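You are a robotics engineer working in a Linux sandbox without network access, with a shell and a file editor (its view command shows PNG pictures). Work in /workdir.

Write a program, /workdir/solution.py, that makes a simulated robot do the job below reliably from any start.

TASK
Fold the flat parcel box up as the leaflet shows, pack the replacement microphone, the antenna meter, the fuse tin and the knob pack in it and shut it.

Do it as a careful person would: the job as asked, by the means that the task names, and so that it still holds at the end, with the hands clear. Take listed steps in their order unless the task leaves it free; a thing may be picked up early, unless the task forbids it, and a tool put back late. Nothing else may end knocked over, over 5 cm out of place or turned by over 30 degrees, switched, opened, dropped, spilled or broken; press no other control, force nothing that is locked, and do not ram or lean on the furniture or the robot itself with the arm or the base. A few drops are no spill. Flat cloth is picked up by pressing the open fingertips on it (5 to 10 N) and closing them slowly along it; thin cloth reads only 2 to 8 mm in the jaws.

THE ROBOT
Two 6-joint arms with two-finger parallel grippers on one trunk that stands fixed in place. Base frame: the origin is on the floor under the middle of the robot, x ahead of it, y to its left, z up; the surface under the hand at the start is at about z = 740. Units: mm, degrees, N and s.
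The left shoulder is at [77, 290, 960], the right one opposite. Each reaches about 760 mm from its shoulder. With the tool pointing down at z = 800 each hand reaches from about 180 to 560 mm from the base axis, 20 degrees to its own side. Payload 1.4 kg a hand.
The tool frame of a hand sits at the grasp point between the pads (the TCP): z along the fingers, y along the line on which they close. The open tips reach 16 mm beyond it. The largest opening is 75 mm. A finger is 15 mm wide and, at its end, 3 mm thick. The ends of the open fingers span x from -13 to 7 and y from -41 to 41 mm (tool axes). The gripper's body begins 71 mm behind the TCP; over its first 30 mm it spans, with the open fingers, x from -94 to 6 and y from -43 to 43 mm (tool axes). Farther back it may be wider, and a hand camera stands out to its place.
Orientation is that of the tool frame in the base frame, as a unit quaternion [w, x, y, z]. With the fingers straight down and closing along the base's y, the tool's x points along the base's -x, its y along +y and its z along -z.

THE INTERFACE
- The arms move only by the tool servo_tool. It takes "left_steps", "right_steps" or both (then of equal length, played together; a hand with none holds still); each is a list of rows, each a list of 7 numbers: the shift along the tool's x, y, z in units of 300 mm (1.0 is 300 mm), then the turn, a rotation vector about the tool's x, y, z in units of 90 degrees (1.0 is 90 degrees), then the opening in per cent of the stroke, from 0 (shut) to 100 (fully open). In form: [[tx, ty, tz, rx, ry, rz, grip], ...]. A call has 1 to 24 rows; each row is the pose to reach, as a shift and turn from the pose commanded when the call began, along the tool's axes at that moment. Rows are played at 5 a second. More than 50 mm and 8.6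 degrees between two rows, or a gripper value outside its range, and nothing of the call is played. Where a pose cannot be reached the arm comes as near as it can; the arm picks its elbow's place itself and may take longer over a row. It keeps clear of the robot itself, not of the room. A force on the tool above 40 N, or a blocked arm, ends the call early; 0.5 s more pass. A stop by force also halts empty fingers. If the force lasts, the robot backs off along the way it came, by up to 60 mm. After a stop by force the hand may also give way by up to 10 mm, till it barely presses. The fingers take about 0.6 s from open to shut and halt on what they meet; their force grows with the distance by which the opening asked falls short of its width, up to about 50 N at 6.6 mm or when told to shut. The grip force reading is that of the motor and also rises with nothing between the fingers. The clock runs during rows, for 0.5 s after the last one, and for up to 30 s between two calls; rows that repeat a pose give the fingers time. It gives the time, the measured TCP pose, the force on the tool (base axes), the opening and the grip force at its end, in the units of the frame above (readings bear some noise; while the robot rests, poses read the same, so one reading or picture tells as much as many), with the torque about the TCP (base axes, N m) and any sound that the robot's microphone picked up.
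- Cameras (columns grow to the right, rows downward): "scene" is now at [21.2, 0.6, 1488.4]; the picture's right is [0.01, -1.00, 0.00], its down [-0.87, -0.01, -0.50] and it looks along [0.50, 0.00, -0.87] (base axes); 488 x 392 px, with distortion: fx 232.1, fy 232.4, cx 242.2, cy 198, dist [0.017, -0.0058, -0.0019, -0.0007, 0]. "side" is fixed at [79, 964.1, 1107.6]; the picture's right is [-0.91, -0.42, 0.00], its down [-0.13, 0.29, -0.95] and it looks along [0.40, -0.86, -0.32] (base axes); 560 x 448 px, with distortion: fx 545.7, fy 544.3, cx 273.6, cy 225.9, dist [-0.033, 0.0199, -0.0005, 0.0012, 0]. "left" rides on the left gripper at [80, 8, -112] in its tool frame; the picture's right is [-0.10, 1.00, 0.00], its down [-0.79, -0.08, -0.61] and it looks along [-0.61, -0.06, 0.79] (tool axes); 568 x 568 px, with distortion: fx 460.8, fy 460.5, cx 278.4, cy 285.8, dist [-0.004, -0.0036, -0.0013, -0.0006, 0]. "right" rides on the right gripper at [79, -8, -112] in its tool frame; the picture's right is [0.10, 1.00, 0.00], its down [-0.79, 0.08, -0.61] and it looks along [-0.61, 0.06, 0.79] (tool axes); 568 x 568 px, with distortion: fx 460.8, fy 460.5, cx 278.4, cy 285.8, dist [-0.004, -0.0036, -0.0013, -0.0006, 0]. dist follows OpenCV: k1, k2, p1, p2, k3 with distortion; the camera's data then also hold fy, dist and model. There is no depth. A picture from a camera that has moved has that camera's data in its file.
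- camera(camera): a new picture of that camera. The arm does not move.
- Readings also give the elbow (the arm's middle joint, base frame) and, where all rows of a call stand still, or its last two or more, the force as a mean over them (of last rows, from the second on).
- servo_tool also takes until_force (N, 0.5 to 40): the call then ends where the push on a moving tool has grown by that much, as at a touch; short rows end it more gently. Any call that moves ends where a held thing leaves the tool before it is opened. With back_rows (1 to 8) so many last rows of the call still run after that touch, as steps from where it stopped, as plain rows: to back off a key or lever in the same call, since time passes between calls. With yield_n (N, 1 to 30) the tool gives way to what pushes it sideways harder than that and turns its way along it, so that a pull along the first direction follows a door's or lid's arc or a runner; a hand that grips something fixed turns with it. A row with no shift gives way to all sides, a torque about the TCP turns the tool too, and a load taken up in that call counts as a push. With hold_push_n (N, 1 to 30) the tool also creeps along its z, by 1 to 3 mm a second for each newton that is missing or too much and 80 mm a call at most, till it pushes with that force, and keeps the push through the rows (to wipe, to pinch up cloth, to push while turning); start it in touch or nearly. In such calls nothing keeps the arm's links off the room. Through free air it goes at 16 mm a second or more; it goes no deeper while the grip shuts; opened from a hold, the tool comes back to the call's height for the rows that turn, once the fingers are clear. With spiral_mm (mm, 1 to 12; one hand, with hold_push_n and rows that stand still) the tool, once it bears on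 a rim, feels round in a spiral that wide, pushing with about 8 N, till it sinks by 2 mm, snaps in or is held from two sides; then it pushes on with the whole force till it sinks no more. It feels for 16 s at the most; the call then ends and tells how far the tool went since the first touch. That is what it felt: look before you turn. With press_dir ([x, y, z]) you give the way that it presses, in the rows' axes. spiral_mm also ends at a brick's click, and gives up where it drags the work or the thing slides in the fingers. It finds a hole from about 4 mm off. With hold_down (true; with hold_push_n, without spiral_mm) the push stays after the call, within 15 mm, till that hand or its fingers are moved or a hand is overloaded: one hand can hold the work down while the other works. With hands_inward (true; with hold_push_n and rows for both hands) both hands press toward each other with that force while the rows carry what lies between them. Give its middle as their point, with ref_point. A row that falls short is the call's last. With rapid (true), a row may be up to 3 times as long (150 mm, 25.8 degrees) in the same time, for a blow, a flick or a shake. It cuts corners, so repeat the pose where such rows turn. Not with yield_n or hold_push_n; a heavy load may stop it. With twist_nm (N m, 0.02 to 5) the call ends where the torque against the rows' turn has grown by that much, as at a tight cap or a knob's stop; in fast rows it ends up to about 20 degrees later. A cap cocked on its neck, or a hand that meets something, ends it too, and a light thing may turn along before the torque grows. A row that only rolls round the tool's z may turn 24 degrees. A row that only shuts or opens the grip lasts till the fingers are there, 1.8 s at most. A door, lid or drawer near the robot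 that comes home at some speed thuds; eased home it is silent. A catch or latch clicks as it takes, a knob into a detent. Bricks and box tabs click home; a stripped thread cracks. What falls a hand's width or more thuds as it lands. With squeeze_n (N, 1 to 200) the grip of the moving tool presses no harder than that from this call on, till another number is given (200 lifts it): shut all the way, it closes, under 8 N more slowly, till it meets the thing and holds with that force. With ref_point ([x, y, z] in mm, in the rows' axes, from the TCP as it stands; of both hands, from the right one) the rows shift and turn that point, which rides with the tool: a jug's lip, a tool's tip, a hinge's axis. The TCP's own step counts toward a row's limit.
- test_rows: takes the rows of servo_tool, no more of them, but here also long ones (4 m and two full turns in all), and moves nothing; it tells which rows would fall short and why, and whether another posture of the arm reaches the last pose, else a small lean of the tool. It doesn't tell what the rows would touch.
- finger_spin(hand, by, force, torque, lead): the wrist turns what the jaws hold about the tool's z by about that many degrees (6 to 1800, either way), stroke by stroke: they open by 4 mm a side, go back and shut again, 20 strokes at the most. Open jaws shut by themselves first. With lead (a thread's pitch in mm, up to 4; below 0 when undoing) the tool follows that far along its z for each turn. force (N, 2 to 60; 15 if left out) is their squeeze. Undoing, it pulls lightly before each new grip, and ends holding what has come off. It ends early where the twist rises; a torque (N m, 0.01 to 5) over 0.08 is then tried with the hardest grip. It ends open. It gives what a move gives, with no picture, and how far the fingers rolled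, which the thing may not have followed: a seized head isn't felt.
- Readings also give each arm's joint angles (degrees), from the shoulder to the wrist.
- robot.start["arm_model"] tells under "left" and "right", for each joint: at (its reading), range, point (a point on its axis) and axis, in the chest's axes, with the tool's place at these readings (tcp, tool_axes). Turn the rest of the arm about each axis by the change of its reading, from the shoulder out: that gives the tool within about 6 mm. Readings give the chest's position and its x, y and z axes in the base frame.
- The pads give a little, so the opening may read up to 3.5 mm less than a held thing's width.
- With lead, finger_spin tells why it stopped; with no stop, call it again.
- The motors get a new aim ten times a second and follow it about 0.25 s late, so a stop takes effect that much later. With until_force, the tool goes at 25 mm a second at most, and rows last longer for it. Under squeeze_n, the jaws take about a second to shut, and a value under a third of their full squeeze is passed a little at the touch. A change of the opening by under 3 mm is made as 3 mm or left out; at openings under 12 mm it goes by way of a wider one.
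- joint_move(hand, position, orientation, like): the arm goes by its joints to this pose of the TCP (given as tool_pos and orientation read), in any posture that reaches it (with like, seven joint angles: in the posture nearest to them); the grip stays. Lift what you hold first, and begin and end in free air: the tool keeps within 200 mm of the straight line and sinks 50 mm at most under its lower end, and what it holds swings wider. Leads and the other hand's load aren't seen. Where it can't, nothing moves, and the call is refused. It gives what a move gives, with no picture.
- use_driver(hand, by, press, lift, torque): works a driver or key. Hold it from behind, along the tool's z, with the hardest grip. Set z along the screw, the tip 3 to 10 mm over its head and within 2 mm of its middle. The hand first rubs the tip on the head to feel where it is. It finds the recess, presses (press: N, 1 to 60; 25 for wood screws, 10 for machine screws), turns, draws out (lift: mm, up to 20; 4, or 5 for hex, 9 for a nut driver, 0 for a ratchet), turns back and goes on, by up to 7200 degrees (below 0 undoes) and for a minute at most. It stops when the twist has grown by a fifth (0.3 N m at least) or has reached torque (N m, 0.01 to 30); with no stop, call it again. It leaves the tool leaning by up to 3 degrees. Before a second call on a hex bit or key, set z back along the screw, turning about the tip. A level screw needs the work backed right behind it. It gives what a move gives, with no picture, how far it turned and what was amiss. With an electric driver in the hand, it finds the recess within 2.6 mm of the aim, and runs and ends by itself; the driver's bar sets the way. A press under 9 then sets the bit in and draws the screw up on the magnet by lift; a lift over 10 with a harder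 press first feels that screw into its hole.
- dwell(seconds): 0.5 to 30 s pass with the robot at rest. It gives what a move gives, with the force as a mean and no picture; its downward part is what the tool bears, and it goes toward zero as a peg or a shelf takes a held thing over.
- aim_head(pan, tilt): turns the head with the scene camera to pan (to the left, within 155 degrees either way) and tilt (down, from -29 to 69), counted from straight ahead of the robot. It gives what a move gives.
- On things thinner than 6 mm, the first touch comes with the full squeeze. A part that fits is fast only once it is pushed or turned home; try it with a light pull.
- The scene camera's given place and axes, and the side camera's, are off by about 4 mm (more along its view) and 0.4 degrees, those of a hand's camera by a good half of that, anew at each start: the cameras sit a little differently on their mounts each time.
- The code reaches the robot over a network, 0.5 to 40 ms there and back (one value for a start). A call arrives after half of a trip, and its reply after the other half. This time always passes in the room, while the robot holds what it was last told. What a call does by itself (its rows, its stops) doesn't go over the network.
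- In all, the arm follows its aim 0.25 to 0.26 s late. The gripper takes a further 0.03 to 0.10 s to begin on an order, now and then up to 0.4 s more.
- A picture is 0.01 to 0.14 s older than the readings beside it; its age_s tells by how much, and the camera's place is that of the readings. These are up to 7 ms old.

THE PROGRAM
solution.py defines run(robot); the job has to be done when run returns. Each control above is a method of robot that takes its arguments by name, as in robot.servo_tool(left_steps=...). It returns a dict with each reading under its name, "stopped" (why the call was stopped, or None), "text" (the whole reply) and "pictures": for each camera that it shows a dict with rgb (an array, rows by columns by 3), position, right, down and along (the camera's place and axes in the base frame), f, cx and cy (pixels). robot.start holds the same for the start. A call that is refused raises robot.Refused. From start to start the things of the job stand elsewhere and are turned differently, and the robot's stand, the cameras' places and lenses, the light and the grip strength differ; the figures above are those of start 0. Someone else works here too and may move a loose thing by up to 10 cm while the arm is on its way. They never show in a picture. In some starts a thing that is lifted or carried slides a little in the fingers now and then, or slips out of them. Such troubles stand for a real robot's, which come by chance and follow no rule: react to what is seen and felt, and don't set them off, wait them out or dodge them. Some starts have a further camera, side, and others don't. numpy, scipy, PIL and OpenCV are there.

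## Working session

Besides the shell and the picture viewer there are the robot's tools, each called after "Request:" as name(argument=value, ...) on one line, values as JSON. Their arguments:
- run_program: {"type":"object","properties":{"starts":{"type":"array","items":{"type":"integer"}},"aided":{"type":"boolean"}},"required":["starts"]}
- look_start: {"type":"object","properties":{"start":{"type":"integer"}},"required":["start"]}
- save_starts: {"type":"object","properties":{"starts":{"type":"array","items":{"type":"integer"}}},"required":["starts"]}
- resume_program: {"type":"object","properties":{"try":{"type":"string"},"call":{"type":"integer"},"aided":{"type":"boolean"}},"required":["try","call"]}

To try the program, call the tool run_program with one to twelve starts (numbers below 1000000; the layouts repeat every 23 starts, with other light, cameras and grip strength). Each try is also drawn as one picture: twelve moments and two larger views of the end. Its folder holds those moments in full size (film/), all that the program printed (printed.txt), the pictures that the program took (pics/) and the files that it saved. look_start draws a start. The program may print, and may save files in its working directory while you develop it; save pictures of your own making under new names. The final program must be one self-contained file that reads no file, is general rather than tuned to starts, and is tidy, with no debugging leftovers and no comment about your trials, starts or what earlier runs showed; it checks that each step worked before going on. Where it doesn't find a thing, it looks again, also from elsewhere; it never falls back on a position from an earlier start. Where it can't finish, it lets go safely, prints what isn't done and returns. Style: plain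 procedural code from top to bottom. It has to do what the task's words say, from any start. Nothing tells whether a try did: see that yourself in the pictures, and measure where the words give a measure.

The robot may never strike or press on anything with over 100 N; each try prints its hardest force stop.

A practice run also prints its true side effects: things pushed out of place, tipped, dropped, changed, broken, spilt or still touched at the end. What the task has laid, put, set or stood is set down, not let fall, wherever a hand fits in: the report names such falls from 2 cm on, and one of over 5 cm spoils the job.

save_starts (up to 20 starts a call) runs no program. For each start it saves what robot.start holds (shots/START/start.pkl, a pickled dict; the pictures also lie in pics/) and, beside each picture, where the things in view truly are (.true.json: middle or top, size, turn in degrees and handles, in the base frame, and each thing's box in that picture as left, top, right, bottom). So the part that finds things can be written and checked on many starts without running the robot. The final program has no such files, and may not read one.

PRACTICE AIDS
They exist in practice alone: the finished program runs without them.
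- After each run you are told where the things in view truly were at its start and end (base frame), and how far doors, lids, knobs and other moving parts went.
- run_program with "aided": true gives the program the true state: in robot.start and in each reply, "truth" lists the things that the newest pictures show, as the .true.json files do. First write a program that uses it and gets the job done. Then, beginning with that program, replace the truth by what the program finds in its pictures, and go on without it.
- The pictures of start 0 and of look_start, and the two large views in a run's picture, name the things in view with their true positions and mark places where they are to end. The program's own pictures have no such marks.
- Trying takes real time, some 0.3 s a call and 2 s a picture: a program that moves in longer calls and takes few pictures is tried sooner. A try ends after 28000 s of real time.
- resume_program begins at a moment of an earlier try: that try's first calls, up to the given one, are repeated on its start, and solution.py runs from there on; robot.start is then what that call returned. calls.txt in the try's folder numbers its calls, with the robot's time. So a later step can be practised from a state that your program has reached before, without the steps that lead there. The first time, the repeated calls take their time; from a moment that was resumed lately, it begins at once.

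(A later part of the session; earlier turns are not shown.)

```bash
cd /workdir && ls src dev && cat mk.sh lib.py && wc -l src/*.py && cat src/a_kin.py src/b_move.py
```

```text
dev:
base.py
e1.py
e10.py
e2.py
e3.py
e4.py
e5.py
e6.py
e7.py
e8.py
e9.py
mot.py
vis.py
x1.py
x10.py
x11.py
x12.py
x13.py
x14.py
x15.py
x16.py
x17.py
x2.py
x3.py
x4.py
x5.py
x6.py
x7.py
x8.py
x9.py

src:
a_kin.py
b_move.py
c_see.py
cc_track.py
cd_things.py
d_survey.py
dbg.py
dd_items.py
e_fold.py
f_lid.py
#!/bin/bash
cd /workdir; cat src/a_kin.py src/b_move.py src/c_see.py src/cc_track.py src/cd_things.py $(ls src/[d-z]_*.py 2>/dev/null) src/dbg.py "$@" > solution.py; python -m py_compile solution.py
import glob
exec(''.join(open(f).read() for f in ['/workdir/src/a_kin.py','/workdir/src/b_move.py','/workdir/src/c_see.py','/workdir/src/cc_track.py','/workdir/src/cd_things.py']+sorted(glob.glob('/workdir/src/[d-z]_*.py'))))
import pickle,json,time,sys
from PIL import Image
np.set_printoptions(precision=2,suppress=True,linewidth=200)
TNAMES = {'front': 'front wall', 'top': 'wall top', 'inner': 'inner wall', 'back': 'back wall', 'lid': 'lid', 'flap': 'lid flap'}
for _e, _n in (('near', 'left'), ('far', 'right')):
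    TNAMES.update({_e + ' side': _n + ' side', _e + ' wing': _n + ' lid wing', _e + ' front ear': _n + ' front ear', _e + ' back ear': _n + ' back ear'})
def load(l):
    ARM.update(l['arm']); S['box']=np.array(l['box'])
    T=l['truth']; S['fold']={k:T.get(v,{}).get('now',0.) for k,v in TNAMES.items()} if T else dict(l['fold'])
    p=prepare(l['pic'],l['cam'],{h:(l['q'][h],l['op'][h]) for h in SIDE})
    return p
def overlay(p,camera,pose,fold,scale=1):
    im=cv2.resize(p['rgb'],None,fx=scale,fy=scale,interpolation=cv2.INTER_CUBIC).copy()
    h=cv2.resize(p['hidden'],None,fx=scale,fy=scale,interpolation=cv2.INTER_NEAREST)
    cv2.drawContours(im,cv2.findContours(h,cv2.RETR_LIST,cv2.CHAIN_APPROX_NONE)[0],-1,(0,120,255),1)
    m=visible_marks(p,camera,panel_frames(pose,fold),fold,MARK_PANEL>=0)
    for at,ac,b,line,rim in zip(m['at'],m['across'],m['band'],m['line'],m['rim']):
        a=((at+.5)*scale-.5); c=a+ac*b*scale
        cv2.circle(im,tuple(np.round(a).astype(int).tolist()),1,(255,0,255) if line else (0,255,0) if rim else (0,255,255),-1)
        if b>1: cv2.circle(im,tuple(np.round(c).astype(int).tolist()),1,(255,0,0),-1)
    return im
def sheet(ims,n,out='v/a.png',labels=None):
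    H=max(i.shape[0] for i in ims); W=max(i.shape[1] for i in ims)
    im=np.zeros((((len(ims)-1)//n+1)*H,n*W,3),np.uint8)
    for i,t in enumerate(ims):
        t=np.ascontiguousarray(t)
        if labels: cv2.putText(t,labels[i],(2,14),0,.5,(255,255,0),1)
        im[i//n*H:i//n*H+t.shape[0],i%n*W:i%n*W+t.shape[1]]=t
    Image.fromarray(im).save(out)
  100 src/a_kin.py
  207 src/b_move.py
  290 src/c_see.py
  232 src/cc_track.py
  161 src/cd_things.py
  244 src/d_survey.py
   74 src/dbg.py
  217 src/dd_items.py
  248 src/e_fold.py
  184 src/f_lid.py
 1957 total
"""Fold the flat parcel box, pack the four things in it and shut it."""
import cv2
import numpy as np
from scipy.ndimage import gaussian_filter, gaussian_filter1d, map_coordinates
from scipy.optimize import least_squares
from scipy.spatial import cKDTree
from scipy.spatial.transform import Rotation

# ---------------------------------------------------------------- geometry

X, Y, Z = np.eye(3)
DOWN = np.diag([-1., 1., -1.])
SIDE = {'left': 1, 'right': -1}
LIMITS = np.array([[-148, 173], [-88, 118], [24, 175], [-88, 88], [2, 178], [-118, 118]], float)
STIFFNESS = np.array([80., 80, 80, 10, 10, 10])      # N m per radian
FRICTION = np.array([.45, 1.3, .8, .75, .7, .8])     # degrees by which a joint trails its aim
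BACKLASH = np.array([.17, 0, 0, .05, .1, .16])
TIP = np.array([.5, 0, 16])                          # middle of the finger ends, tool frame
HULL = np.array([[x, y * s, z] for s in (-1, 1) for x, y, z in
                 [(0, 41, 16), (-94, 62, -52), (7, 62, -52), (98, 26, -100), (-94, 43, -110)]], float)
TABLE = 740.


def unit(v):
    return np.asarray(v, float) / np.linalg.norm(v)


def turn(vector):
    """Rotation matrix of a rotation vector in degrees."""
    return cv2.Rodrigues(np.radians(np.asarray(vector, float)))[0]


def rot(axis, degrees):
    return turn(unit(axis) * degrees)


def turn_of(R):
    return np.degrees(Rotation.from_matrix(R).as_rotvec())


def frame(z, x):
    """Tool axes with the fingers along z and the camera's side toward x."""
    z = unit(z)
    x = unit(x - z * np.dot(x, z))
    return np.array([x, np.cross(z, x), z]).T


def forward(hand, q):
    """TCP, tool axes, joint places and joint axes at the joint angles q."""
    s = SIDE[hand]
    R = rot(Z, -s * q[0])
    p1 = np.array([60., 300 * s, 960])
    p2 = p1 + R[:, 0] * 20
    axes = [-s * Z, R[:, 1], R[:, 1], R[:, 1]]
    R = R @ rot(Y, q[1])
    p3 = p2 + R[:, 2] * 264
    R = R @ rot(Y, q[2] - 90)
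    p4 = p3 + R @ [245, 0, 60]
    R = R @ rot(Y, q[3] - 90)
    p5 = p4 - R[:, 2] * 74
    axes.append(s * R[:, 0])
    R = R @ rot(X, s * (q[4] - 90))
    axes.append(s * R[:, 2])
    R = R @ rot(Z, s * q[5])
    return p5 + R @ [-44, 0, -166.3], R @ DOWN, np.array([p1, p2, p3, p4, p5, p5]), np.array(axes)


def inverse(hand, p, R):
    """Joint angles for a tool pose, and the room left to the nearest limit (below 0: out of reach)."""
    s = SIDE[hand]
    wrist = p - 44 * R[:, 0] - 166.3 * R[:, 2] - [60, 300 * s, 960]
    azimuth = np.degrees(np.arctan2(wrist[1], wrist[0]))
    M = rot(Z, -azimuth) @ R @ DOWN
    lean = np.degrees(np.arcsin(np.clip(-M[1, 2], -1, 1)))
    pitch = np.degrees(np.arctan2(M[0, 2], M[2, 2]))
    M = rot(X, -lean) @ rot(Y, -pitch) @ M
    r = np.hypot(wrist[0], wrist[1]) - 20 + 74 * np.sin(np.radians(pitch))
    z = wrist[2] + 74 * np.cos(np.radians(pitch))
    span, fore = np.hypot(r, z), np.hypot(245, 60)
    bend = np.arccos(np.clip((span ** 2 - 264 ** 2 - fore ** 2) / (2 * 264 * fore), -1, 1))
    q2 = np.degrees(np.arctan2(r, z) - np.arctan2(fore * np.sin(bend), 264 + fore * np.cos(bend)))
    q3 = np.degrees(bend + np.arctan2(60, 245))
    q = np.array([-s * azimuth, q2, q3, pitch + 180 - q2 - q3, 90 + s * lean,
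                  s * np.degrees(np.arctan2(M[1, 0], M[0, 0]))])
    return q, min((q - LIMITS[:, 0]).min(), (LIMITS[:, 1] - q).min(), (260 + fore - span) / 2 - 3)


def balls(hand, q, gap):
    """The arm as a set of balls: their middles and radii."""
    p, R, places, axes = forward(hand, q)
    tool = lambda *point: p + R @ point
    rods = [(places[1], places[2], 45, 6), (places[2], places[2], 60, 1), (places[2], places[3], 40, 7),
            (places[3], places[4], 38, 3), (places[4], places[4] + axes[4] * SIDE[hand] * 62, 36, 3),
            (tool(-44, 0, -90), tool(-44, 0, -170), 32, 4), (tool(0, 0, -125), tool(82, 0, -118), 22, 4)]
    rods += [(tool(x, -27, -87), tool(x, 27, -87), 21, 3) for x in (-10, -44, -78)]
    for s in (-1, 1):
        rods += [(tool(0, s * gap / 2, 8), tool(-30, s * (gap / 2 + 4), -32), 13, 4),
                 (tool(-8, s * (gap / 2 + 9), -54), tool(-56, s * (gap / 2 + 9), -54), 17, 3)]
    return (np.vstack([np.linspace(a, b, n) for a, b, radius, n in rods]),
            np.concatenate([[radius] * n for a, b, radius, n in rods]))

# ---------------------------------------------------------------- moving

S = {}       # the robot, its newest readings and what is known of the room
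ARM = {}     # for each hand: its calibration and what it was last told


class GiveUp(Exception):
    pass


def call(name, **arguments):
    reply = getattr(S['robot'], name)(**arguments)
    S['read'] = {**S['read'], **reply}
    S['clicks'] += str(reply.get('heard')).count('click')
    return reply


def motors(hand):
    return np.delete(np.array(S['read'][hand + '_joint angles'], float), 2)


def joints(hand):
    return motors(hand) - BACKLASH * np.clip((ARM[hand]['told'] - motors(hand)) / .2, -1, 1)


def opening(hand):
    return S['read'][hand + '_opening']


def true_pose(hand, q):
    p, R = forward(hand, q + ARM[hand]['offset'])[:2]
    return p + ARM[hand]['shift'], R


def solve(hand, p, R):
    """Joint readings at which the tool truly has this pose, and the room to the limits."""
    q, room = inverse(hand, p - ARM[hand]['shift'], R)
    q = q - ARM[hand]['offset']
    return q, min(room + 3, (q - LIMITS[:, 0]).min(), (LIMITS[:, 1] - q).min())


def nearest(hand, p, R, point):
    """Joint readings that bring a tool point to p, with the tool turned as nearly to R as the joints allow."""
    q, room = solve(hand, p - R @ point, R)
    if room > 2:
        return q

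    def errors(q):
        at, axes = true_pose(hand, q)
        return np.r_[at + axes @ point - p, turn_of(axes @ R.T) / 4]

    offset = ARM[hand]['offset']
    low, high = LIMITS[:, 0] + np.maximum(2, -1 - offset), LIMITS[:, 1] - np.maximum(2, offset - 1)
    fit = least_squares(errors, np.clip(q, low + .1, high - .1), bounds=(low, high))
    S['eased'] = max(S.get('eased', 0), 4 * np.abs(fit.fun).max())
    if np.abs(fit.fun).max() > 4:
        raise GiveUp('a pose is out of the %s arm\'s reach' % hand)
    return fit.x


def where(hand, point=TIP):
    p, R = true_pose(hand, joints(hand))
    return p + R @ point


def arm_gap(readings, gaps):
    """The room between the two arms at these joint readings and openings."""
    (a, r), (b, s) = (balls(hand, readings[hand] + ARM[hand]['offset'], gaps[hand]) for hand in SIDE)
    apart = a[:, None] - b + ARM['left']['shift'] - ARM['right']['shift']
    return (np.linalg.norm(apart, axis=2) - r[:, None] - s).min()


def yielding(hand, q, force, point):
    """By how many degrees the soft joints must be overdriven to push with this force at a tool point."""
    p, R, places, axes = forward(hand, q)
    return np.degrees((np.cross(p + R @ point - places, force) * axes).sum(1) / 1000 / STIFFNESS)


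def take_over(hand):
    """Start planning from where the arm stands."""
    q = motors(hand)
    ARM[hand].update(q=q, told=q, way=np.zeros(6), push=np.zeros(6), force=np.zeros(3))


def begin(robot):
    S.update(robot=robot, read=dict(robot.start), clicks=0, items={}, fold={name: 0. for name in PANELS if name != 'base'})
    for hand in SIDE:
        ARM[hand] = dict(offset=np.zeros(6), shift=np.zeros(3), mount=np.zeros(6), grip=100.,
                         lead=FRICTION.copy(), sag=np.zeros(6))
        take_over(hand)


def aim(hand, q, push, grip):
    """One row: the joint aims that bring the arm to q against its friction."""
    arm = ARM[hand]
    arm['way'] = np.clip(arm['way'] + (q + push - arm['q'] - arm['push']) / .15, -1, 1)
    arm.update(q=q, push=push)
    told = q + arm['lead'] * arm['way'] + arm['sag'] + push
    return np.clip(told, LIMITS[:, 0] + .7, LIMITS[:, 1] - .7), grip, q


def plan(hand, stops, point=TIP, step=35., angle=7., gap=None, force=(0, 0, 0), rest=0, rows=1):
    """Rows that carry a tool point in straight lines through stops, each a place and tool axes."""
    arm = ARM[hand]
    p0, R0 = true_pose(hand, arm['q'])
    p0, push0, poses = p0 + R0 @ point, arm['push'], []
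    for p, R in stops:
        p, R = p0 if p is None else p, R0 if R is None else R
        spin = turn_of(R0.T @ R)
        n = int(np.ceil(max(np.linalg.norm(p - p0) / step, np.linalg.norm(spin) / angle, rows)))
        poses += [(p0 + (p - p0) * i / n, R0 @ turn(spin * i / n)) for i in range(1, n + 1)]
        p0, R0 = p, R
    path = [nearest(hand, p, R, point) for p, R in poses]
    grip = arm['grip'] if gap is None else gap / .75
    aims, arm['force'] = [], np.array(force, float)
    for i, q in enumerate(path):
        share = min(1., (i + 1) / min(len(path), max(rows, 3)))
        push = push0 * (1 - share) + yielding(hand, q, arm['force'], point) * share
        aims.append(aim(hand, q, push, grip))
    return aims + aims[-1:] * rest


def play(plans, **options):
    """Play the rows of one hand or of both. Tells whether all of them ran."""
    queue = {hand: [] for hand in plans}
    last = {hand: ARM[hand]['told'] for hand in plans}
    for i in range(max(map(len, plans.values()))):
        rows = {hand: plans[hand][min(i, len(plans[hand]) - 1)] for hand in plans}
        room = arm_gap({hand: rows[hand][2] if hand in rows else ARM[hand]['q'] for hand in SIDE},
                       {hand: max(rows[hand][1] * .75 if hand in rows else 0, opening(hand)) for hand in SIDE})
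        S['room'] = min(S.get('room', 999), room)
        if room < 0:
            for hand in plans:
                ARM[hand]['q'] = motors(hand)
            raise GiveUp('the arms would touch')
        pairs = [(forward(hand, last[hand]), forward(hand, rows[hand][0])) for hand in plans]
        n = int(max(max(np.linalg.norm(b[0] - a[0]) / 44, np.linalg.norm(turn_of(a[1].T @ b[1])) / 7.8)
                    for a, b in pairs)) + 1
        for hand, (q, grip, _) in rows.items():
            queue[hand] += [(last[hand] + (q - last[hand]) * j / n, grip) for j in range(1, n + 1)]
            last[hand] = q
    for first in range(0, max(map(len, queue.values())), 20):
        steps = {}
        for hand in plans:
            p0, R0 = forward(hand, ARM[hand]['told'])[:2]
            steps[hand + '_steps'] = []
            for q, grip in queue[hand][first:first + 20]:
                p, R = forward(hand, q)[:2]
                row = [*R0.T @ (p - p0) / 300, *turn_of(R0.T @ R) / 90, np.clip(grip, 0, 100)]
                steps[hand + '_steps'].append([float(value) for value in row])
                ARM[hand].update(told=q, grip=grip)
        reply = call('servo_tool', **steps, **options)
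        if reply['stopped'] or any('reach' in key for key in reply):
            for hand in plans:
                take_over(hand)
            for hand in set(SIDE) - set(plans) if reply['stopped'] else []:
                arm = ARM[hand]
                arm['told'] = motors(hand)
                if arm['force'].any():
                    move(hand, (None, None), force=arm['force'], rows=3)
            return False
    return True


def move(hand, *stops, squeeze=None, **how):
    return play({hand: plan(hand, stops, **how)}, **({'squeeze_n': squeeze} if squeeze else {}))


def steer(hand, stop, point=TIP, most=6., **how):
    """A short move against a springy load: what the arm falls short by raises the push of the next one."""
    arm = ARM[hand]
    move(hand, stop, point=point, force=arm['force'], **how)
    p, R = true_pose(hand, arm['q'])
    miss = p + R @ point - where(hand, point)
    p, R, places, axes = forward(hand, arm['q'])
    levers = np.cross(axes, p + R @ point - places)
    give = levers.T @ (levers / STIFFNESS[:, None]) / 1000
    force = arm['force'] + .7 * np.linalg.solve(give + np.eye(3) * .7, miss)
    arm['force'] = force * min(1., most / max(np.linalg.norm(force), 1e-9))
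    return miss


def sweep_joints(hand, goal, gap=None):
    """Rows that go to these joint readings by the joints."""
    arm = ARM[hand]
    grip, arm['force'] = arm['grip'] if gap is None else gap / .75, np.zeros(3)
    path = np.linspace(arm['q'], goal, int(np.abs(goal - arm['q']).max() / 7) + 2)
    return [aim(hand, q, np.zeros(6), grip) for q in path[1:]]


def settle(hand, point=TIP, within=1.):
    """In free air, learn the joints' friction and sag till the arm stands where it should."""
    arm = ARM[hand]
    play({hand: [aim(hand, arm['q'], arm['push'], arm['grip'])]})
    for _ in range(4):
        p, R = true_pose(hand, arm['q'])
        miss = arm['q'] - joints(hand)
        if np.linalg.norm(p + R @ point - where(hand, point)) < within and np.abs(miss).max() < .45:
            break
        off = np.abs(miss) > [.09, .09, .09, .17, .17, .25]
        lesson = np.clip(miss, -.6, .6) * (np.abs(arm['way']) > .9) * off
        arm['lead'] = np.clip(arm['lead'] + lesson * arm['way'] / 2, .3 * FRICTION, 2 * FRICTION)
        arm['sag'] = np.clip(arm['sag'] + lesson / 2, -1.5, 1.5)
        arm['way'] = np.where(off, np.sign(miss), arm['way'])
        play({hand: [aim(hand, arm['q'], arm['push'], arm['grip'])] * 2})
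```

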